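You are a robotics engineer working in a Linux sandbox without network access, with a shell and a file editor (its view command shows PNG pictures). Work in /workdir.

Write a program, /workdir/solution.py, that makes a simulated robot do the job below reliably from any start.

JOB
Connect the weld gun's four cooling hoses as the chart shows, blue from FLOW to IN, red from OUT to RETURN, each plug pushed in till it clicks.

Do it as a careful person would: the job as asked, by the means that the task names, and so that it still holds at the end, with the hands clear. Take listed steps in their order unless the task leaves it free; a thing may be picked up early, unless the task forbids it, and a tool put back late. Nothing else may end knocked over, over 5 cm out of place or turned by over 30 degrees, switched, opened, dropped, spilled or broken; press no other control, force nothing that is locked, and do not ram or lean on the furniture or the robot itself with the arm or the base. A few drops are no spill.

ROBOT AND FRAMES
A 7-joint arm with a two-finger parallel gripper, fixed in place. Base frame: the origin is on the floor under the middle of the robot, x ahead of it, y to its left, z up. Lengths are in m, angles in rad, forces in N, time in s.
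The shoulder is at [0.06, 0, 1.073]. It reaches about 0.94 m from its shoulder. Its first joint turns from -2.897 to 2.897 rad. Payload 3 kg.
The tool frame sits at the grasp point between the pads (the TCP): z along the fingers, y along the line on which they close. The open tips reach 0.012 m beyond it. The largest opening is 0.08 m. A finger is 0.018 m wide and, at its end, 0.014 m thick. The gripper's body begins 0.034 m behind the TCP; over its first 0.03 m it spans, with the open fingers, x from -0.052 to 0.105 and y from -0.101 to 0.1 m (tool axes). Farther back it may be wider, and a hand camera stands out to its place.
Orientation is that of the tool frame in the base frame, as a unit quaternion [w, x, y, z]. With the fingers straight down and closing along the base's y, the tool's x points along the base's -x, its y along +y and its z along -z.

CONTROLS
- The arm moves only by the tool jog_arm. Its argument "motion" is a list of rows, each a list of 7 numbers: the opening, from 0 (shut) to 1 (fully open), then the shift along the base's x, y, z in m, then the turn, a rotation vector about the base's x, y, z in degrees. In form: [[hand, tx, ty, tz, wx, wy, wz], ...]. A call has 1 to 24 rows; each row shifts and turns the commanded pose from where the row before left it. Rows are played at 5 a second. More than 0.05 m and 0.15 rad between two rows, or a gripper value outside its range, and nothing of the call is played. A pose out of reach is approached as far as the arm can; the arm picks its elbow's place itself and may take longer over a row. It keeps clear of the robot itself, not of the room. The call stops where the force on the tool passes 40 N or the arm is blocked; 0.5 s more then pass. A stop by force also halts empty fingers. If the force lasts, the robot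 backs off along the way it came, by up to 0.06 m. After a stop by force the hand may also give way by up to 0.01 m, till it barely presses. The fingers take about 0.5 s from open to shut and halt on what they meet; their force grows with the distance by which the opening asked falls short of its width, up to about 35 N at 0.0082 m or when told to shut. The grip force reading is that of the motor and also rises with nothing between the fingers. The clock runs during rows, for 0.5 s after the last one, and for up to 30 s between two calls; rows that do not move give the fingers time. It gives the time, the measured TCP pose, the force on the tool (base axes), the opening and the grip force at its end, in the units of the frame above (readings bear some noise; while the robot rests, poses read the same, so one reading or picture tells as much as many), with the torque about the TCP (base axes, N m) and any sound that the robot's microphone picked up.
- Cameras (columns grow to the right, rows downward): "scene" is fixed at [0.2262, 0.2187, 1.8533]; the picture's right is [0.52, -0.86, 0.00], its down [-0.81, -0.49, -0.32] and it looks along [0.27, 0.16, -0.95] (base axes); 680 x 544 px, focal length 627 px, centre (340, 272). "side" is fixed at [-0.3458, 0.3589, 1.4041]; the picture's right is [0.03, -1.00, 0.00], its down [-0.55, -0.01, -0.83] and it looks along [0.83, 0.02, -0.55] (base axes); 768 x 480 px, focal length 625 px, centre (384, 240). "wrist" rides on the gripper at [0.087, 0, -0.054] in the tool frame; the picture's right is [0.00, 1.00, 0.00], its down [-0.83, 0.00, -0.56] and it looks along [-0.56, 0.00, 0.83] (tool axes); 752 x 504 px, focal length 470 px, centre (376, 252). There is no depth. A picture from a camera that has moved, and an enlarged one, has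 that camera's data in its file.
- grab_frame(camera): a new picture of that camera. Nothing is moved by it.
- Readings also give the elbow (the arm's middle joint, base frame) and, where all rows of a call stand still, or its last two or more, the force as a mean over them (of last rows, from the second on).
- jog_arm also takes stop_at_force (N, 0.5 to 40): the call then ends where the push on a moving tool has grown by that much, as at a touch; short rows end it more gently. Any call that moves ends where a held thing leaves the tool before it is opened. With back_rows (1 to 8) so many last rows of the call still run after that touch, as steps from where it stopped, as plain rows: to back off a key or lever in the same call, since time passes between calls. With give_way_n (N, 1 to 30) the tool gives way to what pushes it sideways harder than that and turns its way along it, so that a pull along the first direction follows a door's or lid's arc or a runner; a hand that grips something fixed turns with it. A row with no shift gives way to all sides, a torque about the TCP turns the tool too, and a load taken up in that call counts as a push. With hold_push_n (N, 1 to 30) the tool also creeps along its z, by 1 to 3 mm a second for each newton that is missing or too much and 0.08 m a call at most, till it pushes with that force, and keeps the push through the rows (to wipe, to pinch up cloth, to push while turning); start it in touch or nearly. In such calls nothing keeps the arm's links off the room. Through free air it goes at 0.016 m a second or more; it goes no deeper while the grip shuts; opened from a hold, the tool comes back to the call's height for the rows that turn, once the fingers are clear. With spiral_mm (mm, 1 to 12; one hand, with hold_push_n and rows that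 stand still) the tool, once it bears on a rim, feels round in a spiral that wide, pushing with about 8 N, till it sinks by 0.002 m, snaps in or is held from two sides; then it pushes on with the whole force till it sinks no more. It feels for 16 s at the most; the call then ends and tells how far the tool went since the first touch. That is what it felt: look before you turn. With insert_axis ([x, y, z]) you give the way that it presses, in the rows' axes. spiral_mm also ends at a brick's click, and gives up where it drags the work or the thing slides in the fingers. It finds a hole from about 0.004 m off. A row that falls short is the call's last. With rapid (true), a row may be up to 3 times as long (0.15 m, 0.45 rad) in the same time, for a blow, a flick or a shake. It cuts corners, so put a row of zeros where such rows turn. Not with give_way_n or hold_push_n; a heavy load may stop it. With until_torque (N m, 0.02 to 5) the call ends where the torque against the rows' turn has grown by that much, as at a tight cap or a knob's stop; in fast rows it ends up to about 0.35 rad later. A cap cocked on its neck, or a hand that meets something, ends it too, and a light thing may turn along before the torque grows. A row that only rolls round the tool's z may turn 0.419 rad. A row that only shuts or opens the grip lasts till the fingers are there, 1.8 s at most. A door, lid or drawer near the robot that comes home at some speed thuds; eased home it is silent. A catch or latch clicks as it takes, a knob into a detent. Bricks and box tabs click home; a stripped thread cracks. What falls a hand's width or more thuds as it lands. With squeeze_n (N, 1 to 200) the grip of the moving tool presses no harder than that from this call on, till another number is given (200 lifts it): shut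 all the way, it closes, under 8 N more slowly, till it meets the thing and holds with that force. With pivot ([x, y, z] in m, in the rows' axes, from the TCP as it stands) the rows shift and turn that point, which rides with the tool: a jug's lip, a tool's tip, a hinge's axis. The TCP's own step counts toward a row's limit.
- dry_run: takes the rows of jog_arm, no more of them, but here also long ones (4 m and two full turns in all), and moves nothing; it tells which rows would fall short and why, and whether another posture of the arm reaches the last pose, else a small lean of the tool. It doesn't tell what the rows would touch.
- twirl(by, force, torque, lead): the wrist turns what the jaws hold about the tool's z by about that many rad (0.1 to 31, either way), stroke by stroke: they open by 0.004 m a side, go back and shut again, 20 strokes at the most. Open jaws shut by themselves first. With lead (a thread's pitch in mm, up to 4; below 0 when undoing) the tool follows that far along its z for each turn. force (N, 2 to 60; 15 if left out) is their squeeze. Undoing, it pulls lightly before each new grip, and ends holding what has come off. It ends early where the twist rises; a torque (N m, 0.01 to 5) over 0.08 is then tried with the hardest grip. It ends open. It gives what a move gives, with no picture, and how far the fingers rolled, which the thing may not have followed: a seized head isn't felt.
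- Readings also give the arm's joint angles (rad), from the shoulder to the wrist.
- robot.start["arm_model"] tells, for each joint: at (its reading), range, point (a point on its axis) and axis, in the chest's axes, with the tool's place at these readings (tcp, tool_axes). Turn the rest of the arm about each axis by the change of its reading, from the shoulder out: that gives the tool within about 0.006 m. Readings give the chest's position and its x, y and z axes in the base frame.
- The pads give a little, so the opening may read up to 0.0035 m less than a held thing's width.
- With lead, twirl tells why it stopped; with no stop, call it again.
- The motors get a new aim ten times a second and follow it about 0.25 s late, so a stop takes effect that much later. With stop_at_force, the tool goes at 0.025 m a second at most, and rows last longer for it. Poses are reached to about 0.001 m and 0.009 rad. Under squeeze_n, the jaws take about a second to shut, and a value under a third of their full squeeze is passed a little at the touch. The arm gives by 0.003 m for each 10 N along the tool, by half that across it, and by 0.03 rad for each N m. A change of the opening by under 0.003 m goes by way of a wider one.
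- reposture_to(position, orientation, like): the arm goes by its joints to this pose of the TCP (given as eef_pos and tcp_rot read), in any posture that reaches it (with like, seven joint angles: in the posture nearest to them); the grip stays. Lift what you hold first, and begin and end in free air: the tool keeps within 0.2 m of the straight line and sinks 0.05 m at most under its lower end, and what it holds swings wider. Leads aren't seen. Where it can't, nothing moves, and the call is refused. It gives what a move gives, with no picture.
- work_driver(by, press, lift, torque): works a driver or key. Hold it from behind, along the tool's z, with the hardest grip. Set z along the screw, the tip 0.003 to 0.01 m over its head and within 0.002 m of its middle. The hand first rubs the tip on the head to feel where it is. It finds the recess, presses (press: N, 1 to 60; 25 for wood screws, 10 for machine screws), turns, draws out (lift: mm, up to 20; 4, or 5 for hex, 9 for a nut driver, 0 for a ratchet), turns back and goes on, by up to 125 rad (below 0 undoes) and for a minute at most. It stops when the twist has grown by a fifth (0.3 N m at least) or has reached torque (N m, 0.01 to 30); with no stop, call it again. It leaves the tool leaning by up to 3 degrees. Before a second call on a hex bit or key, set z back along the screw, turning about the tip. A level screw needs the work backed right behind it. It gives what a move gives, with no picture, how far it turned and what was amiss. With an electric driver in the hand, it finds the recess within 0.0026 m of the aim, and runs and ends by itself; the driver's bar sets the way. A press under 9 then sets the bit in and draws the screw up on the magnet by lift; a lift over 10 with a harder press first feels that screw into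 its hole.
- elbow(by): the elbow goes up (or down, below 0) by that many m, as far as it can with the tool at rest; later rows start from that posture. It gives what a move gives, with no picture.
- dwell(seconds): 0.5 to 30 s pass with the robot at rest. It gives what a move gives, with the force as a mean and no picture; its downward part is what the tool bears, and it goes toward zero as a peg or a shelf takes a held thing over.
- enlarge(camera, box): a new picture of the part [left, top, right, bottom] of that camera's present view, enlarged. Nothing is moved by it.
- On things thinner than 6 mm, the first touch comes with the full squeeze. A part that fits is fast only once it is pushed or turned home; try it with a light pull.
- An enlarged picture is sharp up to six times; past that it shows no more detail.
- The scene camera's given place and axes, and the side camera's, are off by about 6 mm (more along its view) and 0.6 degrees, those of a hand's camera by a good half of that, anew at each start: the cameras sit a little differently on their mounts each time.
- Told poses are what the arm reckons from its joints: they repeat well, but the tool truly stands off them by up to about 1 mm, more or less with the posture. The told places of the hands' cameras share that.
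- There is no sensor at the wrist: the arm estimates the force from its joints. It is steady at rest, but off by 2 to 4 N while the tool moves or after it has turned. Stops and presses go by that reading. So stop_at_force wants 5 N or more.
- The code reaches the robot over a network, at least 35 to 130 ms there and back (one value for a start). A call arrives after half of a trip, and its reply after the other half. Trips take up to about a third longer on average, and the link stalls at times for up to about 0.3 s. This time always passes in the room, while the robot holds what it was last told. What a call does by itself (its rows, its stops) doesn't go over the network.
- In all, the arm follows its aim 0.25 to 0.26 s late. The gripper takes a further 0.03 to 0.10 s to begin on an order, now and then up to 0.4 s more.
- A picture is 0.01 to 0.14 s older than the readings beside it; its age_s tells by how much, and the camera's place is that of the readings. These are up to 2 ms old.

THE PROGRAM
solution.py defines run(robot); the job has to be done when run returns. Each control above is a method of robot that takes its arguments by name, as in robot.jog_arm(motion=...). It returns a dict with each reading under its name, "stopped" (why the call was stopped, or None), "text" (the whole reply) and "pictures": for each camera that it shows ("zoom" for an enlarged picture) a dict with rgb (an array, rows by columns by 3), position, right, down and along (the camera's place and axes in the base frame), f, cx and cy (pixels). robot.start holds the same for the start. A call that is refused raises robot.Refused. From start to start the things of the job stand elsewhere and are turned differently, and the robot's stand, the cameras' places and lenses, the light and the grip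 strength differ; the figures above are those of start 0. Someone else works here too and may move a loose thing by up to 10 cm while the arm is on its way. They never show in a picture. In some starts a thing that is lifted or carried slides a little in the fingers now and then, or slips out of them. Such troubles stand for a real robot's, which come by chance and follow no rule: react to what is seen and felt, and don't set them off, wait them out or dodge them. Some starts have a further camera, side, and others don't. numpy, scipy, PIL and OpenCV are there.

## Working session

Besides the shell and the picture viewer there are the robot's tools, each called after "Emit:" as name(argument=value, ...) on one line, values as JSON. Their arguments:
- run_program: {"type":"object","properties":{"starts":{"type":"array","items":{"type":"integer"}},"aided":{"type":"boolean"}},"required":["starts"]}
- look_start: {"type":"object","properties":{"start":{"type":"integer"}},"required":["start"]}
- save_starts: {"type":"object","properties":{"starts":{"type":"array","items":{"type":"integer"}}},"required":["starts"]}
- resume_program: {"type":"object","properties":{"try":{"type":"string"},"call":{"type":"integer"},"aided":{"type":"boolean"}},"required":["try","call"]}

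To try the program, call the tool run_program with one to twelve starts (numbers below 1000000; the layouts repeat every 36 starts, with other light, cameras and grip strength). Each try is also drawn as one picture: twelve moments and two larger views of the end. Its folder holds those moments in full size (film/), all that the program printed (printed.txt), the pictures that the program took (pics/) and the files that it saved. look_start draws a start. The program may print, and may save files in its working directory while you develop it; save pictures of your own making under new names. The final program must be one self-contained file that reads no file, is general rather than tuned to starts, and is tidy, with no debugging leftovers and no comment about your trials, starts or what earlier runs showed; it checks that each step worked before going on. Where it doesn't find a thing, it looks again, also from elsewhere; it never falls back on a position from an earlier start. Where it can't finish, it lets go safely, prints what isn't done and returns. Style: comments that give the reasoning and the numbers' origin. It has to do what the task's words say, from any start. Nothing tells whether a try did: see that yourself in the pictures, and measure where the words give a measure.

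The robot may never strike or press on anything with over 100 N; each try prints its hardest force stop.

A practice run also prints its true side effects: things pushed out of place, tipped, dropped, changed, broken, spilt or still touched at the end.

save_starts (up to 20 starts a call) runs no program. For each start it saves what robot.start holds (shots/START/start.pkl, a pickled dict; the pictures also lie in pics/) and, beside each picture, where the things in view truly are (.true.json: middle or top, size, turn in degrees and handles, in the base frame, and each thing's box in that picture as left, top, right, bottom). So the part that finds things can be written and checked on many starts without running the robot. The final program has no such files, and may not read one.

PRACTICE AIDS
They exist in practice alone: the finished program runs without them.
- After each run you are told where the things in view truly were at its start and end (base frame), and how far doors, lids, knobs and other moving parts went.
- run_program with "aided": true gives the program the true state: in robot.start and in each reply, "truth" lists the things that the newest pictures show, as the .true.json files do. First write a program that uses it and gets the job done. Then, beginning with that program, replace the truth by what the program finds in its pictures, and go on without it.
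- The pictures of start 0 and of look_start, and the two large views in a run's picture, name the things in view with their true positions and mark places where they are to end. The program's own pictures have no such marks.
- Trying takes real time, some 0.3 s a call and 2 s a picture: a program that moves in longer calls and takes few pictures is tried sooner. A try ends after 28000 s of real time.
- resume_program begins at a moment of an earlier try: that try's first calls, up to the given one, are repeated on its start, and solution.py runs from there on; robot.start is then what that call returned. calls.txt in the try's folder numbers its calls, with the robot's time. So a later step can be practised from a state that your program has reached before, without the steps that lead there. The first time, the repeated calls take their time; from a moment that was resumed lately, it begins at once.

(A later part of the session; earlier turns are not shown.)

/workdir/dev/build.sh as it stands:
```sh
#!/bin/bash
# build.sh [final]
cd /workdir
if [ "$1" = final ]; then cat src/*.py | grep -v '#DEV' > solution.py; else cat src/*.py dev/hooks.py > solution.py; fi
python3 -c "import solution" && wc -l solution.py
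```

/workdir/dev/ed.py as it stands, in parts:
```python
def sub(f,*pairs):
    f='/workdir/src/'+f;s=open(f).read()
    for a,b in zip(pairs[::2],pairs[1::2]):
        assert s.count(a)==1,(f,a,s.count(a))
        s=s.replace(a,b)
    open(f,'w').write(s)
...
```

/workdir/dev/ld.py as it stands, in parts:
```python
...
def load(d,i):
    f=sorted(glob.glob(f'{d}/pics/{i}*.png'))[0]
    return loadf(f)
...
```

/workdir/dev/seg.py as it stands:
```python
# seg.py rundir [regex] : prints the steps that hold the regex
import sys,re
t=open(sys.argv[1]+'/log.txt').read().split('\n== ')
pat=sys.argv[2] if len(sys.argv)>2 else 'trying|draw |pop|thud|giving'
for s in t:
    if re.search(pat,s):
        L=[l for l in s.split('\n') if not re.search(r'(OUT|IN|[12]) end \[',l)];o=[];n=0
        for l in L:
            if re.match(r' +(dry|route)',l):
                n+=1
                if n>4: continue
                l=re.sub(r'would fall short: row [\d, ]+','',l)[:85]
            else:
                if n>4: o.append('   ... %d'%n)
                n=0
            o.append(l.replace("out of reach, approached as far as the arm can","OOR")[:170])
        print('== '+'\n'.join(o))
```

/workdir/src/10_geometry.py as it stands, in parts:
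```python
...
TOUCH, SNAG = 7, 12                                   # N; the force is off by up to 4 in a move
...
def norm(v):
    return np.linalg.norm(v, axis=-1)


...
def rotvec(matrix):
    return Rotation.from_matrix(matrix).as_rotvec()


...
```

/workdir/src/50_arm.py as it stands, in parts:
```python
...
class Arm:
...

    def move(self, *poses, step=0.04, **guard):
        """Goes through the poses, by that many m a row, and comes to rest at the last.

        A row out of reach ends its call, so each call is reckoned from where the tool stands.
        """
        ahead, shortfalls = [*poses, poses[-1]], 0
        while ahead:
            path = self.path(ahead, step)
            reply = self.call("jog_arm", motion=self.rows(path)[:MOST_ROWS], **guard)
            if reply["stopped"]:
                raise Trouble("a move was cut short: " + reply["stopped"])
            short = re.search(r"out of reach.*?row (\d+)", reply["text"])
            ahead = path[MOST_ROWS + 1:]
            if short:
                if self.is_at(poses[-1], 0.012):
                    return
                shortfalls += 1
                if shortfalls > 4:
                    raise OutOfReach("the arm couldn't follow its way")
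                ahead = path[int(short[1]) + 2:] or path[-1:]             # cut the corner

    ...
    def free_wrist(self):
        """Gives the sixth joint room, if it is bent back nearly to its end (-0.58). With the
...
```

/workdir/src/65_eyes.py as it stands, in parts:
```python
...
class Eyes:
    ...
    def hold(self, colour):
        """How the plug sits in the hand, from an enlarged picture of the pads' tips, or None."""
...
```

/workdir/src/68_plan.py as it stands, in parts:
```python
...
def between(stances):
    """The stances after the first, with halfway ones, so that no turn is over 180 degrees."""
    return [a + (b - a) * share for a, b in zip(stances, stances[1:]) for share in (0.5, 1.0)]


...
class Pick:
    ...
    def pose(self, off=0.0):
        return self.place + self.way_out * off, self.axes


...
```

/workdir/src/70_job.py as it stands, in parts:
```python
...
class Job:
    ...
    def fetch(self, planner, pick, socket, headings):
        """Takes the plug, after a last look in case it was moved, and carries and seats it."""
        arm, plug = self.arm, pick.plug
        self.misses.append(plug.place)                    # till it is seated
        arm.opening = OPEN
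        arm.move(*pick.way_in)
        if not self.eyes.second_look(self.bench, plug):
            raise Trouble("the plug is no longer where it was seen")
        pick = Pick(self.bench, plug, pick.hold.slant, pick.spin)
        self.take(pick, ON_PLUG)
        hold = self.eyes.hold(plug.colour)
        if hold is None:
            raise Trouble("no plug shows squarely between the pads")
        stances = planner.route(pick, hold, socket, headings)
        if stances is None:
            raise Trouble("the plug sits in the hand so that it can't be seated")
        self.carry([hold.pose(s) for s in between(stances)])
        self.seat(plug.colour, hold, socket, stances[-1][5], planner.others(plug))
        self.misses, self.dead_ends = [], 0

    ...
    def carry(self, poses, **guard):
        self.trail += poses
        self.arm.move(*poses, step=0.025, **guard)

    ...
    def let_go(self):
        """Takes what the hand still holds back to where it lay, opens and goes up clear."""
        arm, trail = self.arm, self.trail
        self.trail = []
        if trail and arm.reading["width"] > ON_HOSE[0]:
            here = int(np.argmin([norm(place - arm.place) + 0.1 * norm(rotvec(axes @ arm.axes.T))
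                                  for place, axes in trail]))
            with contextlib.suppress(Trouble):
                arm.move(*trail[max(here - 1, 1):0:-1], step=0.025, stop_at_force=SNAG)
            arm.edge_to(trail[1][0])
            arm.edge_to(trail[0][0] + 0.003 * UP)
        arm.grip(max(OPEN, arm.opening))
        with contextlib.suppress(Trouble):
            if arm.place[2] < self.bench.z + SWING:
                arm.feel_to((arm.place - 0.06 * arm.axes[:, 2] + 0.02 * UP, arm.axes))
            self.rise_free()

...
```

```bash
cd /workdir && grep -v "OOR\|out of reach" runs/042_start3601/log.txt | sed -n '/look 20 /,$p' | grep -v "end \[" | cut -c1-170 | head -120; cat dev/t32.py; python3 dev/t32.py 042 | head -120
```

```text
  look 20 call 490
     6 blue [-434 -195    8] head -142 dip 17 sc 0.92 mate 7
     7 blue [ -70 -133    9] head 10 dip -4 sc 0.92 mate 6
   picks [(6, 42.0, 0, 3.0), (6, 42.0, -15, 3.03), (6, 42.0, 15, 3.03)]
  look 21 call 498
     6 blue [-434 -195    8] head -142 dip 17 sc 0.92 mate 7
     7 blue [ -70 -133    9] head 10 dip -3 sc 0.91 mate 6
   picks [(6, 42.0, 0, 3.0), (6, 42.0, -15, 3.03), (6, 42.0, 15, 3.03)]
   route side -95 heading 150 dip 55 cost 3.01 stretch 0.496 of 144
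   refit [-0.3 -0.3  0.1] 0.6 1.0
   hold 507 slant 40.5 back 21.2 shallow 6.5 y 0.1 res 0.11 0.0149 [ 0.8  0.9  0.6  1.7 -0.1  0.8  1.4]
   route side -95 heading 150 dip 55 cost 2.84 stretch 0.494 of 112
trying again: the arm couldn't follow its way
== ('blue', 'FLOW 2', 'gun IN') 1211.5
  look 22 call 529
     6 blue [-434 -198    8] head -142 dip 16 sc 0.92 mate 7
     7 blue [-82 -90   9] head 22 dip -3 sc 0.92 mate 6
   picks []
  look 23 call 537
     6 blue [-82 -90   9] head 22 dip -2 sc 0.94 mate 7
     7 blue [-434 -198    8] head -142 dip 16 sc 0.92 mate 6
   picks []
draw [-388 -160   24] [ -4. -13.  -4.] [-360 -164   17] [-42. -13. -42.] -13.078277880950353 0.17590827564281308
== ('blue', 'FLOW 2', 'gun IN') 1287.7
  look 24 call 559
     6 blue [-72 -95   9] head 33 dip -3 sc 0.83 mate 7
     7 blue [-423 -168    8] head -167 dip 17 sc 0.76 mate 6
   picks [(7, 42.0, 0, 0.0), (7, 42.0, -15, 0.03), (7, 42.0, 15, 0.03), (7, 35.0, 0, 0.7)]
   route side -90 heading 150 dip 55 cost 3.04 stretch 0.496 of 144
      call 562 force [-11.6, -5.4, -0.5]
   refit [-0.3 -0.2  0.9] 0.4 1.0
      call 564 force [-11.9, -4.8, -0.5]
   hold 568 slant 41.0 back 20.6 shallow 7.0 y -0.0 res 0.23 0.0151 [1.2 0.7 0.2 1.8 0.5 0.6 1.4]
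   route side -95 heading 150 dip 55 cost 2.90 stretch 0.494 of 112
trying again: the arm couldn't follow its way
      call 582 1365.8 jog_arm stopped in row 16: the force on the tool changed by as much as was asked; the commanded po {} [-1.0, -0.6, 0.4] [0.1646, 0.6656, 0.77]
== ('blue', 'FLOW 2', 'gun IN') 1375.4
  look 25 call 593
     6 blue [-428 -173    8] head -148 dip 17 sc 0.92 mate 7
     7 blue [ -60 -143   10] head 3 dip -4 sc 0.92 mate 6
   picks [(6, 42.0, 0, 1.5), (6, 42.0, -15, 1.53), (6, 42.0, 15, 1.53), (6, 35.0, 0, 2.2)]
  look 26 call 601
     6 blue [-428 -173    8] head -148 dip 17 sc 0.92 mate 7
     7 blue [ -59 -142    9] head 3 dip -3 sc 0.91 mate 6
   picks [(6, 42.0, 0, 1.5), (6, 42.0, -15, 1.53), (6, 42.0, 15, 1.53), (6, 35.0, 0, 2.2)]
   route side -90 heading 150 dip 55 cost 3.04 stretch 0.496 of 144
   refit [-0.3 -0.1  0.4] 1.4 1.0
   hold 610 slant 41.0 back 20.8 shallow 7.5 y -0.2 res 0.30 0.0149 [ 0.8  0.9  0.6  1.7 -0.1  0.7  1.5]
   route side -95 heading 150 dip 55 cost 2.86 stretch 0.493 of 122
trying again: the arm couldn't follow its way
== ('blue', 'FLOW 2', 'gun IN') 1489.5
  look 27 call 632
     6 blue [-426 -173    8] head -148 dip 16 sc 0.92 mate 7
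     7 blue [-69 -90  10] head 19 dip -4 sc 0.91 mate 6
   picks [(6, 42.0, 0, 3.0), (6, 42.0, -15, 3.03), (6, 42.0, 15, 3.03)]
  look 28 call 640
     6 blue [-69 -90   9] head 20 dip -2 sc 0.92 mate 7
     7 blue [-426 -173    8] head -148 dip 16 sc 0.92 mate 6
   picks [(7, 42.0, 0, 3.0), (7, 42.0, -15, 3.03), (7, 42.0, 15, 3.03)]
   route side -95 heading 150 dip 55 cost 3.02 stretch 0.496 of 144
   refit [-0.2 -0.3  0.4] 0.5 1.0
   hold 649 slant 40.6 back 21.7 shallow 6.2 y -0.5 res 0.37 0.0151 [1.3 0.8 0.1 1.6 0.5 0.8 1.2]
   route side -95 heading 150 dip 55 cost 2.85 stretch 0.494 of 144
   hold 654 slant 41.3 back 21.2 shallow 6.2 y -0.3 res 0.21 0.0149 [ 1.1  0.7 -0.4  1.8  2.8  0.1 -2.5]
   SEAT FLOW 2 [ 0.4  0.3 -0.7] [-0.0001, -0.0003, -0.0059] [3.2, 1.8, 4.4]
== ('blue', 'gun IN', 'FLOW 2') 1558.6
  look 29 call 668
     4 blue FLOW 2 mate 7
     7 blue [292 -78   7] head -36 dip 23 sc 0.91 mate 4
   picks []
  look 30 call 676
     4 blue FLOW 2 mate 7
     7 blue [292 -78   7] head -36 dip 22 sc 0.88 mate 4
   picks []
draw [132   9  86] [-273.   40. -273.] [128 -85 175] [-255.   40. -255.] 40.0 3.5574696860697164
      call 683 1605.3 jog_arm stopped in row 3: the force on the tool changed by as much as was asked; the commanded pos {} [-4.0, 1.7, -7.5] [0.6635, 0.3969, 0.9354]
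trying again: a move was cut short: stopped in row 3: the force on the tool changed by as much as was asked; the commanded pose now lies on the row's line, as far along a
== ('blue', 'gun IN', 'FLOW 2') 1627.4
  look 31 call 697
     4 blue FLOW 2 mate 7
     7 blue [271 -85   8] head -44 dip 30 sc 0.92 mate 4
   picks [(7, 42.0, -30, 0.61), (7, 35.0, -30, 1.11)]
   route side -85 heading 15 dip 55 cost 1.39 stretch 0.534 of 18
   refit [ 0.3  0.4 -0.2] 2.6 1.0
   hold 706 slant 35.6 back 21.3 shallow 6.6 y 0.1 res 0.15 0.0147 [ 0.5  0.7 -0.1  1.8 -0.7  0.5 -0.2]
   route side -85 heading 15 dip 55 cost 1.38 stretch 0.534 of 16
   hold 710 slant 35.7 back 20.6 shallow 8.4 y 0.1 res 0.08 0.0147 [ 1.2  0.8 -0.7  1.8  2.3  0.6 -2.1]
   SEAT gun IN [ 0.2  0.  -1. ] [-0.0003, -0.0004, -0.0092] [0.2, -1.2, 2.5]
== None 1672.0
  look 32 call 723
   PROUD [('FLOW 1', [-0.4, -0.7, -0.3]), ('transformer IN', [-0.1, 0.3]), ('transformer OUT', [-1.3, -0.7, 0.3]), ('RETURN 1', [0.2, 0.3, 0.7]), ('FLOW 2', [0.3, -0.1, -
all four hoses are connected
# joint angles at pick and at seat, per socket
import sys,re,glob,numpy as np,collections
D=collections.defaultdict(list)
for d in sorted(sum([glob.glob('runs/%s_start*'%r) for r in sys.argv[1:]],[])):
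    t=open(d+'/log.txt').read()
    for s in t.split('\n== ')[1:]:
        m=re.match(r"\('\w+', '([^']*)'",s)
        h=re.findall(r'hold \d+ .*\[(.*)\]',s);fw=re.findall(r'free wrist \[(.*)\]',s)
        r=re.findall(r'route side (\S+)',s)
        if m and (len(h)>1 or fw):
            a=np.array(h[0].split(),float);b=np.array(fw[0].split(','),float) if fw else np.array(h[1].split(),float)
            D[m[1]].append('%s:%s(%.1f,%.1f>%.1f,%.1f,%.1f)%s'%(d.split('start')[1],r[-1],a[2],a[4],b[2],b[4],b[5],'!' if fw else ''))
for k,v in D.items(): print(k,*v)
transformer OUT 3601:-160(0.2,-1.0>2.1,0.2,1.0) 3638:-160(0.3,1.1>-1.0,0.1,1.0) 3675:-180(0.2,1.2>2.0,0.2,1.1) 3713:-185(0.0,1.0>2.0,0.4,1.3) 3750:-150(0.1,1.1>2.1,0.0,0.8) 3787:-160(0.2,1.1>-1.0,0.1,1.0) 3824:-180(-0.0,0.7>2.0,0.1,0.9) 3862:-165(0.2,1.0>-1.0,0.0,0.8) 3899:-180(-0.0,0.6>2.0,0.1,0.9) 3938:-170(0.2,1.3>-1.3,0.5,0.9) 3976:-180(-0.3,0.8>2.0,0.3,1.2) 4021:-160(0.2,1.1>-1.0,0.1,0.9)
RETURN 1 3601:-65(-0.2,0.6>0.6,-1.7,-0.2) 3638:-65(-0.4,0.8>0.5,-0.9,-0.2) 3675:-20(-0.6,0.9>-0.3,1.3,1.2) 3713:-25(-1.8,-1.8>-1.9,-1.0,0.6) 3750:-80(-0.4,0.8>-1.1,2.6,0.6) 3787:-75(-0.3,-0.2>0.9,-2.6,0.1) 3824:-20(-0.7,1.3>-0.4,1.2,1.2) 3862:-65(-0.6,1.0>0.9,0.6,-0.1) 3899:-65(-0.7,1.3>-0.8,2.1,0.9) 3938:-65(-0.5,1.2>0.8,0.6,0.0) 3976:-20(0.6,-1.8>1.0,0.1,0.5) 4021:-65(-0.4,0.8>0.6,-1.0,-0.2)
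gun OUT 3601:-15(-0.2,-1.0>0.5,0.4,1.2) 3638:-15(0.3,-1.3>0.6,0.4,1.2) 3675:-20(-0.2,-1.4>0.1,0.7,1.3) 3713:-15(0.0,-0.8>-2.2,0.1,1.0) 3750:-15(0.6,-1.1>0.1,0.8,1.2) 3787:-15(-0.2,-1.2>0.4,0.5,1.2) 3824:-15(0.6,1.3>-2.1,-0.3,1.4) 3862:-35(-0.1,-1.0>0.5,0.5,1.0) 3899:-15(0.7,-1.2>-0.1,0.8,1.6) 3938:-45(-0.1,-0.9>0.5,0.5,0.9) 3976:-15(0.3,1.4>-1.8,-0.6,1.1) 4021:-20(-0.3,-1.7>0.4,0.6,1.2)
RETURN 2 3601:-90(0.0,-0.0>-0.1,2.6,0.1) 3638:-95(-0.3,0.3>-0.4,2.3,0.0) 3675:-85(-0.3,0.7>-0.4,2.2,0.4) 3713:-85(-0.4,0.7>-0.8,2.5,0.5) 3750:-85(-0.4,0.5>-0.5,2.5,0.3) 3787:-85(-0.4,1.1>-0.4,2.1,0.2) 3824:-85(-0.4,0.2>-0.4,2.1,0.5) 3862:-80(-0.4,0.5>-0.2,2.0,0.4) 3899:-85(-0.4,0.3>-0.3,2.2,0.5) 3938:-90(-0.2,0.7>-0.1,2.5,0.4) 3976:-90(-2.2,0.2>-1.0,2.7,0.6) 4021:-85(-0.3,0.3>-0.2,2.2,0.2)
FLOW 1 3601:-50(-0.2,-1.1>0.2,1.6,0.4) 3638:-55(0.3,-1.0>1.0,-1.6,0.1) 3675:-70(0.3,-0.8>1.1,-2.1,0.3) 3713:-45(-0.2,-1.3>0.5,1.7,0.4) 3750:-45(-0.2,-1.1>2.2,2.0,1.0) 3787:-45(0.3,-0.8>1.1,-1.3,0.2) 3824:-45(-0.2,-1.2>0.5,1.3,0.6) 3862:-40(0.3,0.9>-2.0,-0.4,0.3) 3899:-45(-0.1,-1.3>0.4,1.4,0.6) 3938:-40(0.2,-1.4>0.9,0.5,0.4) 3976:-45(0.0,-0.9>1.1,-1.6,0.2) 4021:-50(-0.1,-1.4>0.2,1.7,0.4)
transformer IN 3601:-165(-0.2,0.6>-1.0,0.1,1.2) 3638:-165(-0.3,0.6>-1.0,0.1,1.2) 3675:-175(-0.3,0.9>-1.1,0.2,1.1) 3713:-175(-0.2,0.6>-0.9,-0.0,1.2) 3750:-170(-0.2,0.2>-0.8,-0.1,1.4) 3787:-165(-0.3,0.9>-1.1,0.2,1.2) 3824:-175(-0.3,0.7>-0.7,-0.4,1.0) 3862:-170(-0.3,0.6>-1.0,0.1,1.1) 3899:-175(-0.3,0.2>-0.8,-0.4,0.9) 3938:-170(-0.2,0.4>-0.7,-0.3,1.0) 3976:-175(-0.3,0.6>-0.9,-0.0,1.2) 4021:-165(-0.3,0.6>-1.0,0.1,1.2)
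FLOW 2 3601:-95(0.1,0.5>-0.4,2.8,0.1) 3638:-100(-0.1,-1.2>-0.6,2.9,0.2) 3675:-95(0.0,0.6>-0.2,2.6,0.3) 3713:-100(0.4,-1.0>2.1,2.7,0.4) 3750:-95(0.4,-0.9>2.0,2.5,0.5) 3787:-95(0.1,0.7>-0.3,2.9,0.2) 3824:-90(0.3,1.6>-1.9,-2.3,0.5) 3862:-95(0.1,0.6>-0.1,2.6,0.2) 3899:-90(0.2,1.7>-2.5,-0.1,-0.5)! 3899:-90(1.1,1.0>-0.4,2.2,0.4) 3938:-95(0.4,-1.3>0.2,2.6,0.1) 3976:-95(0.3,-1.5>-0.7,2.8,0.3) 4021:-95(0.4,-0.8>-0.3,2.9,0.1)
gun IN 3601:-85(-0.1,-0.7>-0.7,2.3,0.6) 3638:-85(-0.5,0.5>-0.3,2.1,0.4) 3675:-85(-0.4,0.2>0.2,2.0,0.3) 3713:-80(-0.2,-0.1>-0.8,2.3,0.8) 3750:-85(-0.3,-0.3>-0.9,2.4,0.7) 3787:-85(-0.4,0.1>-0.8,2.3,0.6) 3824:-85(-0.3,-0.2>-0.2,2.1,0.6) 3862:-85(-0.4,-0.2>-0.7,2.2,0.7) 3899:-90(-0.2,0.1>-0.0,2.3,0.6) 3938:-90(-0.3,0.3>-0.0,1.9,0.3) 3976:-90(0.0,-0.4>-0.3,2.6,0.6) 4021:-85(-0.4,0.1>-0.6,2.2,0.5)
```

```bash
cd /workdir && cat dev/mkexp.py; echo ------; cat dev/exp.py; echo ------; cat dev/ghost.py; echo; cat dev/ed.py; sed -n 268,296p runs/042_start3601/calls.txt | cut -c1-150; python3 - <<'E'
import pickle,glob
p=sorted(glob.glob('shots/*/start.pkl'))[0]
s=pickle.load(open(p,'rb'))
print(s['arm_model'])
E
```

```text
import glob,pickle,sys
src=''.join(open(f).read() for f in sorted(glob.glob('/workdir/src/*.py')))+open('/workdir/dev/hooks.py').read()
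open('/workdir/solution.py','w').write(src+open('/workdir/dev/exp.py').read()%(open('/workdir/runs/%s/survey.pkl'%sys.argv[1],'rb').read(),pickle.load(open('/workdir/shots/0/start.pkl','rb'))['arm_model']))
------

def run(robot):
    s,mt,cast=pickle.loads(%r)
    robot.start['arm_model']=%r
    b=Bench(s);arm=Arm(robot);arm.opening=0.0
    r0=dict(arm.reading);print(r0['joint angles'],r0['eef_pos'])
    facing=bearing(b.point(0,-.08)-SHOULDER)
    axes = np.array([-level(facing), level(facing + 90), -UP]).T
    q=np.roll(Rotation.from_matrix(axes).as_quat(), 1).tolist();L=[float(np.radians(facing)), -0.2, 0, 2.3, 0.0, 0.9, 0.0]
    for rad,dz,like in ((.45,0,L),(.45,0,None),(.45,.1,L),(.45,-.05,L),(.55,0,L),(.55,.1,L),(.35,0,L),(.45,.2,L)):
        try:
            r=arm.call('reposture_to',position=at_height(SHOULDER+rad*level(facing),b.z+TRAVEL+dz).tolist(),orientation=q,**({'like':like} if like else {}))
            print(rad,dz,bool(like),r['joint angles'],r['time'])
        except Trouble as t:
            print(rad,dz,bool(like),t);continue
        try:
            r=arm.call('reposture_to',position=r0['eef_pos'],orientation=r0['tcp_rot'],like=r0['joint angles']);print('  back',r['joint angles'])
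        except Trouble as t: print('  no way back');break
------

def dev_reply(*a): pass
def run(robot):
    job=Job(robot);b=job.bench=job.eyes.survey();arm=job.arm;S=b.sockets;B=b.front+90
    cases=[('RETURN 1','transformer OUT',a,sd) for a in (-40,-65) for sd in (-60,-70)]+[('RETURN 2','gun OUT',a,sd) for a in (-115,-140) for sd in (-105,-115)]+[('FLOW 2',(.05,180),150,-95),('FLOW 2',(.1,180),150,-105),('FLOW 1','transformer IN',-120,-60)]
    for so,o,aim,side in cases:
        if isinstance(o,str):
            p=Plug('red',at_height(S[o]+.22*level(B+aim),b.z+.03),unit(level(B+aim)-UP));p.mate=Plug('red',S[o],-UP,o);head=b.by_front(bearing(S[so]-S[o]))
        else:
            p=Plug('red',b.point(o[0],-.2,.008),level(B+o[1]));head=b.by_front(B+aim)
        pl=Planner(arm,b,[p]);pick=Pick(b,p,42.,0);sg=np.sign(head-b.front);out=[]
        for lean in (0,-.5,.6):
            arm.square_up(b.point(0,-.08),b.z+TRAVEL,lean);j0=arm.reading['joint angles'][2];arm.opening=0.0
            st=pl.carry(pick,so,head,55,B+side);P=[*pick.way_in,pick.hold.pose(pick.lifted)];Q=[*map(pick.hold.pose,between(st))]
            if not arm.reaches(P+Q): out.append('X '+re.search(r'\(row \d+: ([^(;]*)',arm.reading['text'])[1]);continue
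            arm.move(*P);h=pick.hold.pose(stance(S[so],0,90,B+side));ok=arm.reaches(Q+[h]+[(h[0],turn(h[1][:,k],a)@h[1]) for k,a in ((0,7),(1,7),(0,-7),(1,-7))]);j1=arm.reading['joint angles']
            try: arm.move(*Q,step=.025)
            except Trouble: out.append('T')
            j=arm.reading['joint angles'];R=np.array(robot.start['arm_model']['range']);out.append('%s %.1f,%.1f,%.1f m%.2f'%('ok' if ok else 'NO',j[2],j[4],j[5],np.minimum(j-R[:,0],R[:,1]-j).min()))
            with contextlib.suppress(Trouble): arm.move((at_height(arm.place-.1*b.ahead,b.z+TRAVEL),arm.axes))
        print(so[:1]+so[-3:],o[:1],side,' | '.join(out))

def sub(f,*pairs):
    f='/workdir/src/'+f;s=open(f).read()
    for a,b in zip(pairs[::2],pairs[1::2]):
        assert s.count(a)==1,(f,a,s.count(a))
        s=s.replace(a,b)
    open(f,'w').write(s)
def span(f,a,b,new):
    f='/workdir/src/'+f;s=open(f).read()
    assert s.count(a)==1,(f,a,s.count(a))
    i=s.index(a);j=s.index(b,i+1) if b else len(s)
    open(f,'w').write(s[:i]+new+s[j:])
268 488.0 s jog_arm
269 489.2 s jog_arm
270 494.2 s reposture_to
271 496.6 s jog_arm
272 496.6 s grab_frame
273 499.0 s jog_arm
274 499.1 s grab_frame
275 501.6 s jog_arm
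276 501.7 s grab_frame
277 503.0 s reposture_to
278 504.3 s dry_run
279 505.4 s dry_run
280 509.6 s jog_arm
281 509.7 s grab_frame
282 511.5 s jog_arm
283 514.3 s jog_arm
284 515.5 s jog_arm
285 518.3 s jog_arm
286 518.3 s enlarge
287 519.4 s dry_run
288 524.7 s jog_arm
289 528.2 s jog_arm
290 529.0 s jog_arm
291 529.8 s jog_arm
292 530.6 s jog_arm
293 531.4 s jog_arm
294 553.7 s jog_arm
295 566.6 s jog_arm
296 567.4 s jog_arm
{'at': [0.00873, -0.20508, -0.13509, 2.37661, -0.03316, 0.96796, -0.10507], 'range': [[-2.86234, 2.86234], [-1.72788, 1.72788], [-2.86234, 2.86234], [0.10472, 3.03687], [-2.86234, 2.86234], [-0.57596, 3.12414], [-3.64774, 2.07694]], 'point': [[0.06, 0.0, 0.0], [0.06, 0.0, 0.0], [-0.0044, -0.0006, 0.3094], [0.0758, -0.011, 0.326], [0.4366, -0.0517, 0.1764], [0.4366, -0.0517, 0.1764], [0.5242, -0.0609, 0.0695]], 'axis': [[0.0, 0.0, 1.0], [-0.0088, 1.0, 0.0], [-0.2037, -0.0018, 0.979], [0.1232, 0.992, 0.0274], [0.8195, -0.0861, -0.5665], [0.1046, 0.9945, 0.0001], [0.0005, 0.0001, -1.0]], 'slides': [False, False, False, False, False, False, False], 'tcp': [0.5243, -0.0608, -0.0305], 'tool_axes': [[-1.0, -0.0002, -0.0005], [-0.0002, 1.0, 0.0001], [0.0005, 0.0001, -1.0]]}
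```

```bash
cd /workdir && python3 dev/seg.py runs/042_start3976 | cut -c1-175 | head -70; python3 dev/seg.py runs/042_start3899 | cut -c1-175 | head -50
```

```text
== ('red', 'gun OUT', 'RETURN 2') 155.7
  look 3 call 98
     2 red [  29 -104    9] head 4 dip -2 sc 0.87 end [-315 -152   10]
     3 blue [322 -89  10] head 3 dip -3 sc 0.92 mate 4
     4 blue [ -56 -123    9] head -178 dip -0 sc 0.87 mate 3
     5 blue [ -39 -228    9] head -2 dip -2 sc 0.85 end [-380 -230    1]
   picks []
  look 4 call 106
     2 red [  29 -104    9] head 4 dip -1 sc 0.93 mate 3
     3 red [-348 -154    8] head -174 dip -1 sc 0.91 mate 2
     4 blue [ -39 -228    9] head -2 dip -1 sc 0.93 mate 5
     5 blue [-419 -229    9] head 179 dip -0 sc 0.92 mate 4
     6 blue [ -57 -123    9] head -177 dip -0 sc 0.90 mate 7
     7 blue [322 -89   9] head 4 dip -1 sc 0.78 mate 6
   picks []
draw [-288 -147    4] [-38.   0. -38.] [-348 -164   12] [-43.   0. -43.] 0.0 0.25292632084901806
== ('red', 'gun OUT', 'RETURN 2') 233.1
  look 5 call 127
     2 red [ -35 -103   10] head 13 dip -4 sc 0.87 end [-379 -170    8]
     3 blue [322 -89   9] head 3 dip -2 sc 0.92 mate 4
     4 blue [ -56 -123    9] head -178 dip -1 sc 0.89 mate 3
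     5 blue [ -38 -228    9] head -2 dip -2 sc 0.84 end [-258 -238   59]
   picks []
  look 6 call 135
     2 red [-411 -171   10] head -178 dip -3 sc 0.92 mate 3
     3 red [ -36 -102    9] head 14 dip -1 sc 0.91 mate 2
     4 blue [ -57 -123    9] head -178 dip -1 sc 0.93 mate 7
     5 blue [-419 -230   10] head 179 dip -1 sc 0.92 mate 6
     6 blue [ -39 -228    9] head -2 dip -1 sc 0.92 mate 5
     7 blue [322 -89   9] head 3 dip -2 sc 0.79 mate 4
   picks [(2, 42.0, 0, 2.0), (2, 35.0, 0, 2.7)]
   route side -15 heading 60 dip 55 cost 2.31 stretch 0.595 of 190
   refit [-0.   0.7 -1.8] 2.3 1.0
   hold 144 slant 41.7 back 22.5 shallow 7.5 y -0.3 res 0.58 0.0148 [0.8 0.7 0.7 2.2 1.3 0.2 0.8]
   route side -15 heading 60 dip 55 cost 2.21 stretch 0.596 of 190
      dry 145 (row 3: the arm would meet the robot's body; short b
   route side -25 heading 50 dip 75 cost 2.54 stretch 0.568 of 189
      dry 146 (row 3: the arm would meet the robot's body; short b
   ... 24
trying again: the plug sits in the hand so that it can't be seated
== ('red', 'gun OUT', 'RETURN 2') 302.7
  look 7 call 170
     2 red [ -37 -104   10] head 12 dip -3 sc 0.84 end [-382 -169    5]
     3 blue [322 -89   9] head 3 dip -2 sc 0.92 mate 4
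     4 blue [ -56 -123   10] head -178 dip -2 sc 0.87 mate 3
   picks []
  look 8 call 178
     2 red [-413 -172    9] head -176 dip -2 sc 0.92 mate 3
     3 red [ -37 -104    9] head 12 dip -1 sc 0.91 mate 2
     4 blue [ -57 -123    9] head -178 dip -2 sc 0.93 mate 7
     5 blue [-419 -229    9] head 179 dip -0 sc 0.92 mate 6
     6 blue [ -39 -228    9] head -2 dip -1 sc 0.91 mate 5
     7 blue [322 -89   9] head 4 dip -0 sc 0.78 mate 4
   picks [(2, 42.0, 0, 3.5), (2, 35.0, 0, 4.2)]
   route side -15 heading 60 dip 55 cost 2.31 stretch 0.595 of 190
   refit [-0.2  0.5 -1.4] 2.5 1.0
   hold 187 slant 40.8 back 21.4 shallow 7.3 y -0.1 res 0.37 0.0148 [ 1.6  0.5 -0.1  2.1  1.6  0.7  0.8]
   route side -15 heading 60 dip 55 cost 2.25 stretch 0.597 of 190
      dry 188 (row 3: joint 1, 7 at its end (1 is at the shoulder); short by 0.121 m 
   route side -25 heading 50 dip 75 cost 2.61 stretch 0.569 of 189
      dry 189 (row 3: joint 1, 7 at its end (1 is at the shoulder); short by 0.121 m 
   ... 24
trying again: the plug sits in the hand so that it can't be seated
== ('blue', 'FLOW 2', 'gun IN') 613.2
  look 15 call 345
     6 blue [ -57 -124    9] head -176 dip -3 sc 0.90 end [287 -90   6]
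   picks []
  look 16 call 353
     6 blue [ -57 -123    9] head -177 dip -3 sc 0.95 mate 7
     7 blue [322 -89   9] head 3 dip -2 sc 0.80 mate 6
== ('red', 'gun OUT', 'RETURN 2') 169.6
  look 4 call 103
     2 red [ -81 -159   10] head -21 dip -4 sc 0.79 end [-411  -49    7]
     3 blue [ 325 -161    9] head -13 dip -2 sc 0.92 mate 4
     4 blue [-49 -93   9] head 167 dip -1 sc 0.92 mate 3
     5 blue [ -26 -245    9] head -7 dip -2 sc 0.87 end [-105 -235  119]
   picks []
  look 5 call 111
     2 red [ -82 -159    9] head -21 dip -2 sc 0.91 mate 3
     3 red [-442  -37    8] head 159 dip -0 sc 0.72 mate 2
     4 blue [-49 -93   9] head 168 dip -2 sc 0.95 mate 7
     5 blue [ -27 -245    9] head -7 dip -1 sc 0.94 mate 6
     6 blue [-406 -214    9] head 174 dip -1 sc 0.92 mate 5
     7 blue [ 325 -161    8] head -12 dip -1 sc 0.89 mate 4
   picks [(3, 35.0, 0, 0.7), (3, 42.0, 0, 0.77)]
   route side -20 heading 60 dip 55 cost 2.34 stretch 0.685 of 150
      dry 113 (row 7: joint 2, 7 at its end (1 is at the shoulder); short by 0
   route side -30 heading 50 dip 55 cost 2.57 stretch 0.654 of 149
      dry 114 (row 7: joint 7 at its end (1 is at the shoulder); short by 0.07
   ... 48
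draw [-156 -138    4] [-233.    0. -233.] [-159 -194   12] [-214.    0. -214.] 0.0 0.302489344947336
== ('blue', 'FLOW 2', 'gun IN') 472.8
  look 10 call 275
     6 blue [-406 -214    9] head 174 dip -1 sc 0.92 mate 7
     7 blue [ -27 -245    8] head -6 dip 1 sc 0.92 mate 6
   picks [(6, 42.0, 0, 0.0), (6, 35.0, 0, 0.7), (7, 42.0, 0, 2.0), (7, 35.0, 0, 2.7)]
   route side -90 heading 150 dip 55 cost 3.26 stretch 0.429 of 144
   refit [0.5 0.  0.2] 0.9 1.0
   hold 284 slant 42.8 back 21.4 shallow 7.1 y 0.0 res 0.47 0.0149 [1.  0.3 0.2 2.5 1.7 0.6 0.5]
   route side -90 heading 150 dip 55 cost 3.22 stretch 0.429 of 154
free wrist [2.857, -0.7, -2.478, 2.379, -0.145, -0.518, -0.527]
      call 288 514.4 jog_arm  {'OOR': 'row 3 (row 3: joint 1 at its end (1 is at the shoulder); short by 0.003 m and 0.035 rad)'} [3.6, -2.2, 0.7] [0.5927, 0.2601, 0.8765
      call 289 517.5 jog_arm  {'OOR': 'row 4 (row 4: joint 1, 6 at its end (1 is at the shoulder); short by 0.008 m and 0.07 rad)'} [3.4, -2.9, 2.1] [0.5866, 0.2523, 0.89
      call 290 518.3 jog_arm  {'OOR': 'row 1 (row 1: joint 1, 6 at its end (1 is at the shoulder); short by 0.005 m and 0.052 rad)'} [2.9, -2.1, 1.9] [0.5863, 0.2513, 0.8
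      call 291 519.1 jog_arm  {'OOR': 'row 1 (row 1: joint 1, 6 at its end (1 is at the shoulder); short by 0.005 m and 0.052 rad)'} [2.9, 0.2, 1.2] [0.5855, 0.2506, 0.89
      call 292 520.1 jog_arm  {'OOR': 'row 1 (row 1: joint 1, 6 at its end (1 is at the shoulder); short by 0.009 m and 0.105 rad)'} [3.0, -0.4, 1.4] [0.5851, 0.2501, 0.8
      call 293 521.0 elbow  {'OOR': 'row 1'} [3.0, -1.4, 1.4] [0.585, 0.2502, 0.8957]
   hold 296 slant 38.1 back 22.7 shallow 8.6 y 0.5 res 0.07 0.0147 [ 2.6 -1.  -2.   2.3  0.5 -0.6 -1.4]
      call 297 526.2 jog_arm  {'OOR': 'row 3 (row 3: joint 6 at its end (1 is at the shoulder); short by 0.004 m and 0.017 rad)'} [4.6, -3.1, 3.1] [0.5993, 0.2664, 0.8493
      call 298 527.0 jog_arm  {'OOR': 'row 1 (row 1: joint 6 at its end (1 is at the shoulder); short by 0.003 m and 0.017 rad)'} [3.9, -2.8, 2.9] [0.5994, 0.2663, 0.8493
trying again: the arm fell short of its pose
```

```bash
cd /workdir && mkdir -p dev/bak/c6 && cp src/*.py dev/bak/c6/ && sed -n 414,423p runs/042_start3601/calls.txt; cat > solution.py <<'E'
def run(robot):
    r=robot.start
    print(r['joint angles'],r['force'],r['eef_pos'],r['elbow'])
    r=robot.dwell(seconds=1)
    print(r['joint angles'],r['force'],r['eef_pos'])
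E
grep -h "call .* force" runs/04[12]_start*/log.txt | wc -l; grep "call .* force \[" runs/04[12]_start*/log.txt
```

```text
414 906.9 s jog_arm
415 907.0 s grab_frame
416 909.0 s reposture_to
417 910.4 s dry_run
418 911.6 s dry_run
419 916.0 s jog_arm
420 916.1 s grab_frame
421 918.0 s jog_arm
422 920.7 s jog_arm
423 921.9 s jog_arm
19
runs/042_start3601/log.txt:      call 419 force [-9.9, -8.5, -3.4]
runs/042_start3601/log.txt:      call 421 force [-10.9, -4.9, -0.7]
runs/042_start3601/log.txt:      call 562 force [-11.6, -5.4, -0.5]
runs/042_start3601/log.txt:      call 564 force [-11.9, -4.8, -0.5]
runs/042_start3675/log.txt:      call 166 force [-8.1, -3.7, -8.3]
runs/042_start3675/log.txt:      call 168 force [-6.3, -4.1, -8.6]
runs/042_start3675/log.txt:      call 170 force [-6.2, -6.0, -7.3]
```

Emit:
resume_program(try="042_start3601", call=419)

```text
start 3601: the program ran to its end; ended at 918 s after 1 calls; force stops 0; side effects: none; picture: runs/043_start3601/film.png
truly, at the start (base frame, m): blue hose middle [0.222, 0.551, 0.744]; blue hose plug middle [0.091, 0.675, 0.748], turned -133.0 degrees; blue hose plug middle [0.352, 0.425, 0.748], turned -133.0 degrees; red hose middle [0.351, 0.483, 0.744]; red hose plug middle [0.236, 0.623, 0.748], turned -140.0 degrees; red hose plug middle [0.464, 0.341, 0.748], turned -140.0 degrees; blue hose middle [0.633, 0.236, 0.744]; blue hose plug middle [0.503, 0.361, 0.748], turned -133.0 degrees; blue hose plug middle [0.763, 0.109, 0.748], turned -133.0 degrees; red hose middle [0.713, 0.204, 0.744]; red hose plug middle [0.592, 0.337, 0.748], turned -141.0 degrees; red hose plug middle [0.813, 0.051, 0.748], turned -142.0 degrees
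truly, at the end (base frame, m): blue hose middle [0.275, 0.544, 0.748]; blue hose plug middle [0.136, 0.65, 0.75], turned 141.0 degrees; blue hose plug middle [0.434, 0.495, 0.748], turned -88.0 degrees; red hose middle [0.481, 0.582, 0.91]; red hose plug middle [0.564, 0.544, 0.809], turned -119.0 degrees; red hose plug middle [0.408, 0.61, 0.831], turned -20.0 degrees; blue hose middle [0.483, 0.579, 0.911]; blue hose plug middle [0.45, 0.653, 0.831], turned 131.0 degrees; blue hose plug middle [0.519, 0.499, 0.809], turned 90.0 degrees; red hose middle [0.661, 0.44, 0.901]; red hose plug middle [0.615, 0.493, 0.809], turned -145.0 degrees; red hose plug middle [0.709, 0.351, 0.815], turned 126.0 degrees
[1.552, 0.576, -0.175, 1.868, 0.838, 0.719, 1.293] [-9.9, -8.5, -3.4] [0.1367, 0.65, 0.858] [0.0791, 0.2401, 1.294]
[1.552, 0.578, -0.176, 1.868, 0.836, 0.721, 1.295] [-9.2, -7.5, -4.0] [0.1368, 0.6502, 0.8581]
```

```bash
cd /workdir && ls runs/043_start3601/film | tail -4; python3 -c "
from PIL import Image
im=Image.open('runs/043_start3601/film.png');print(im.size)
w,h=im.size
im.crop((0,int(h*0.55),w,h)).save('dev/v.png')"
```

```text
08_530s.png
09_706s.png
10_795s.png
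11_918s.png
(1280, 1000)
```

View /workdir/dev/v.png

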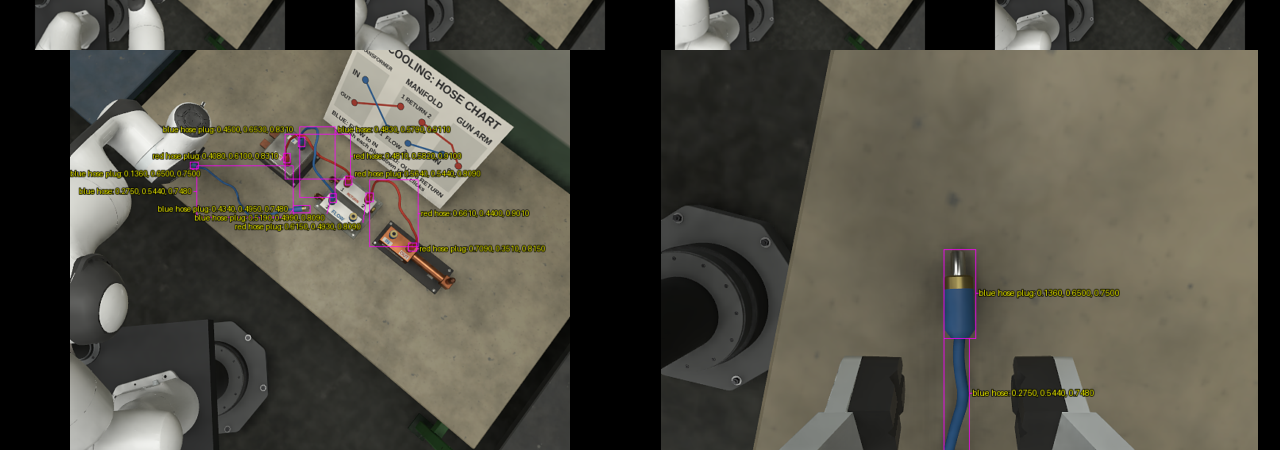

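```bash
cd /workdir && cat > solution.py <<'E'
def run(robot):
    r=robot.start;o=r['width']/.08
    print(r['force'],r['moment'])
    for d in ([0,0,.02],[0,0,-.02],[-.02,0,0],[.02,0,0],[0,-.02,0],[0,.02,0],[0,0,.04],[0,0,.04]):
        r=robot.jog_arm(motion=[[o,*d,0,0,0]]+[[o,0,0,0,0,0,0]]*3)
        print(d,r['force'],r['moment'],r['eef_pos'])
E
```

```text
(no output)
```

Emit:
resume_program(try="042_start3601", call=419)

```text
start 3601: the program ran to its end; ended at 927 s after 8 calls; force stops 0; side effects: none; picture: runs/044_start3601/film.png
truly, at the start (base frame, m): blue hose middle [0.222, 0.551, 0.744]; blue hose plug middle [0.091, 0.675, 0.748], turned -133.0 degrees; blue hose plug middle [0.352, 0.425, 0.748], turned -133.0 degrees; red hose middle [0.351, 0.483, 0.744]; red hose plug middle [0.236, 0.623, 0.748], turned -140.0 degrees; red hose plug middle [0.464, 0.341, 0.748], turned -140.0 degrees; blue hose middle [0.633, 0.236, 0.744]; blue hose plug middle [0.503, 0.361, 0.748], turned -133.0 degrees; blue hose plug middle [0.763, 0.109, 0.748], turned -133.0 degrees; red hose middle [0.713, 0.204, 0.744]; red hose plug middle [0.592, 0.337, 0.748], turned -141.0 degrees; red hose plug middle [0.813, 0.051, 0.748], turned -142.0 degrees
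truly, at the end (base frame, m): blue hose middle [0.275, 0.544, 0.748]; blue hose plug middle [0.136, 0.65, 0.75], turned 141.0 degrees; blue hose plug middle [0.434, 0.495, 0.748], turned -88.0 degrees; red hose middle [0.481, 0.582, 0.91]; red hose plug middle [0.564, 0.544, 0.809], turned -119.0 degrees; red hose plug middle [0.408, 0.61, 0.831], turned -20.0 degrees; blue hose middle [0.483, 0.579, 0.911]; blue hose plug middle [0.45, 0.653, 0.831], turned 131.0 degrees; blue hose plug middle [0.519, 0.499, 0.809], turned 90.0 degrees; red hose middle [0.661, 0.44, 0.901]; red hose plug middle [0.615, 0.493, 0.809], turned -145.0 degrees; red hose plug middle [0.709, 0.351, 0.815], turned 126.0 degrees
[-9.9, -8.5, -3.4] [1.06, -0.91, -0.03]
[0, 0, 0.02] [-9.7, -6.5, -3.1] [0.94, -1.07, -0.11] [0.137, 0.651, 0.878]
[0, 0, -0.02] [-7.4, -6.2, -2.8] [1.02, -0.66, -0.03] [0.1368, 0.65, 0.8583]
[-0.02, 0, 0] [-8.8, -5.1, -3.6] [0.93, -0.74, 0.11] [0.1165, 0.6503, 0.858]
[0.02, 0, 0] [-9.0, -4.7, -1.5] [0.76, -0.95, 0.14] [0.1363, 0.6503, 0.8583]
[0, -0.02, 0] [-8.4, -6.1, -2.3] [1.08, -0.99, 0.1] [0.137, 0.631, 0.8575]
[0, 0.02, 0] [-10.2, -6.0, -3.6] [0.97, -1.01, 0.1] [0.137, 0.6503, 0.858]
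[0, 0, 0.04] [-8.4, -6.1, -1.6] [0.95, -0.81, 0.0] [0.1369, 0.6508, 0.8976]
[0, 0, 0.04] [-9.1, -4.2, -3.3] [1.0, -0.93, 0.12] [0.1365, 0.6506, 0.9378]
```

```bash
cd /workdir && python3 - <<'E'
exec(open('/workdir/dev/ed.py').read())
sub('50_arm.py','''    def move(self, *poses, step=0.04, **guard):''','''    def nearest(self, poses):
        """Which of these poses the tool is nearest to; a radian counts as 0.1 m."""
        return int(np.argmin([norm(place - self.place) + 0.1 * norm(rotvec(axes @ self.axes.T))
                              for place, axes in poses]))

    def move(self, *poses, step=0.04, **guard):''')
sub('70_job.py','''        self.carry([hold.pose(s) for s in between(stances)])
''','''        poses = [hold.pose(s) for s in between(stances)]
        try:
            self.carry(poses)
        except OutOfReach:
            arm.free_wrist()
            arm.move(*poses[arm.nearest(poses):], step=0.025)
''','''            here = int(np.argmin([norm(place - arm.place) + 0.1 * norm(rotvec(axes @ arm.axes.T))
                                  for place, axes in trail]))
            with contextlib.suppress(Trouble):
                arm.move(*trail[max(here - 1, 1):0:-1], step=0.025, stop_at_force=SNAG)
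''','''            with contextlib.suppress(Trouble):
                arm.move(*trail[max(arm.nearest(trail) - 1, 1):0:-1], step=0.025, stop_at_force=SNAG)
''')
E
dev/build.sh; cat dev/sum.sh
```

```text
1538 solution.py
#!/bin/bash
cd /workdir
for d in runs/$1_*; do echo -n "${d#runs/} y:"; grep -o ' y [-0-9.]*' $d/log.txt | awk '{s+=$2;n++} END{printf "%.2f ", s/n}'; grep SEAT $d/log.txt | sed 's/.*\] \[\([-0-9.]*\), \([-0-9.]*\), \([-0-9.]*\)\] \[.*/\1 \2 \3/' | awk '{printf "%.1f/%.0f ", sqrt($1*$1+$2*$2)*1000,-$3*1000}'; echo " oor $(grep -c 'out of reach' $d/log.txt) dry $(grep -c ' dry ' $d/log.txt) looks $(grep -c '  look' $d/log.txt)"; done
```

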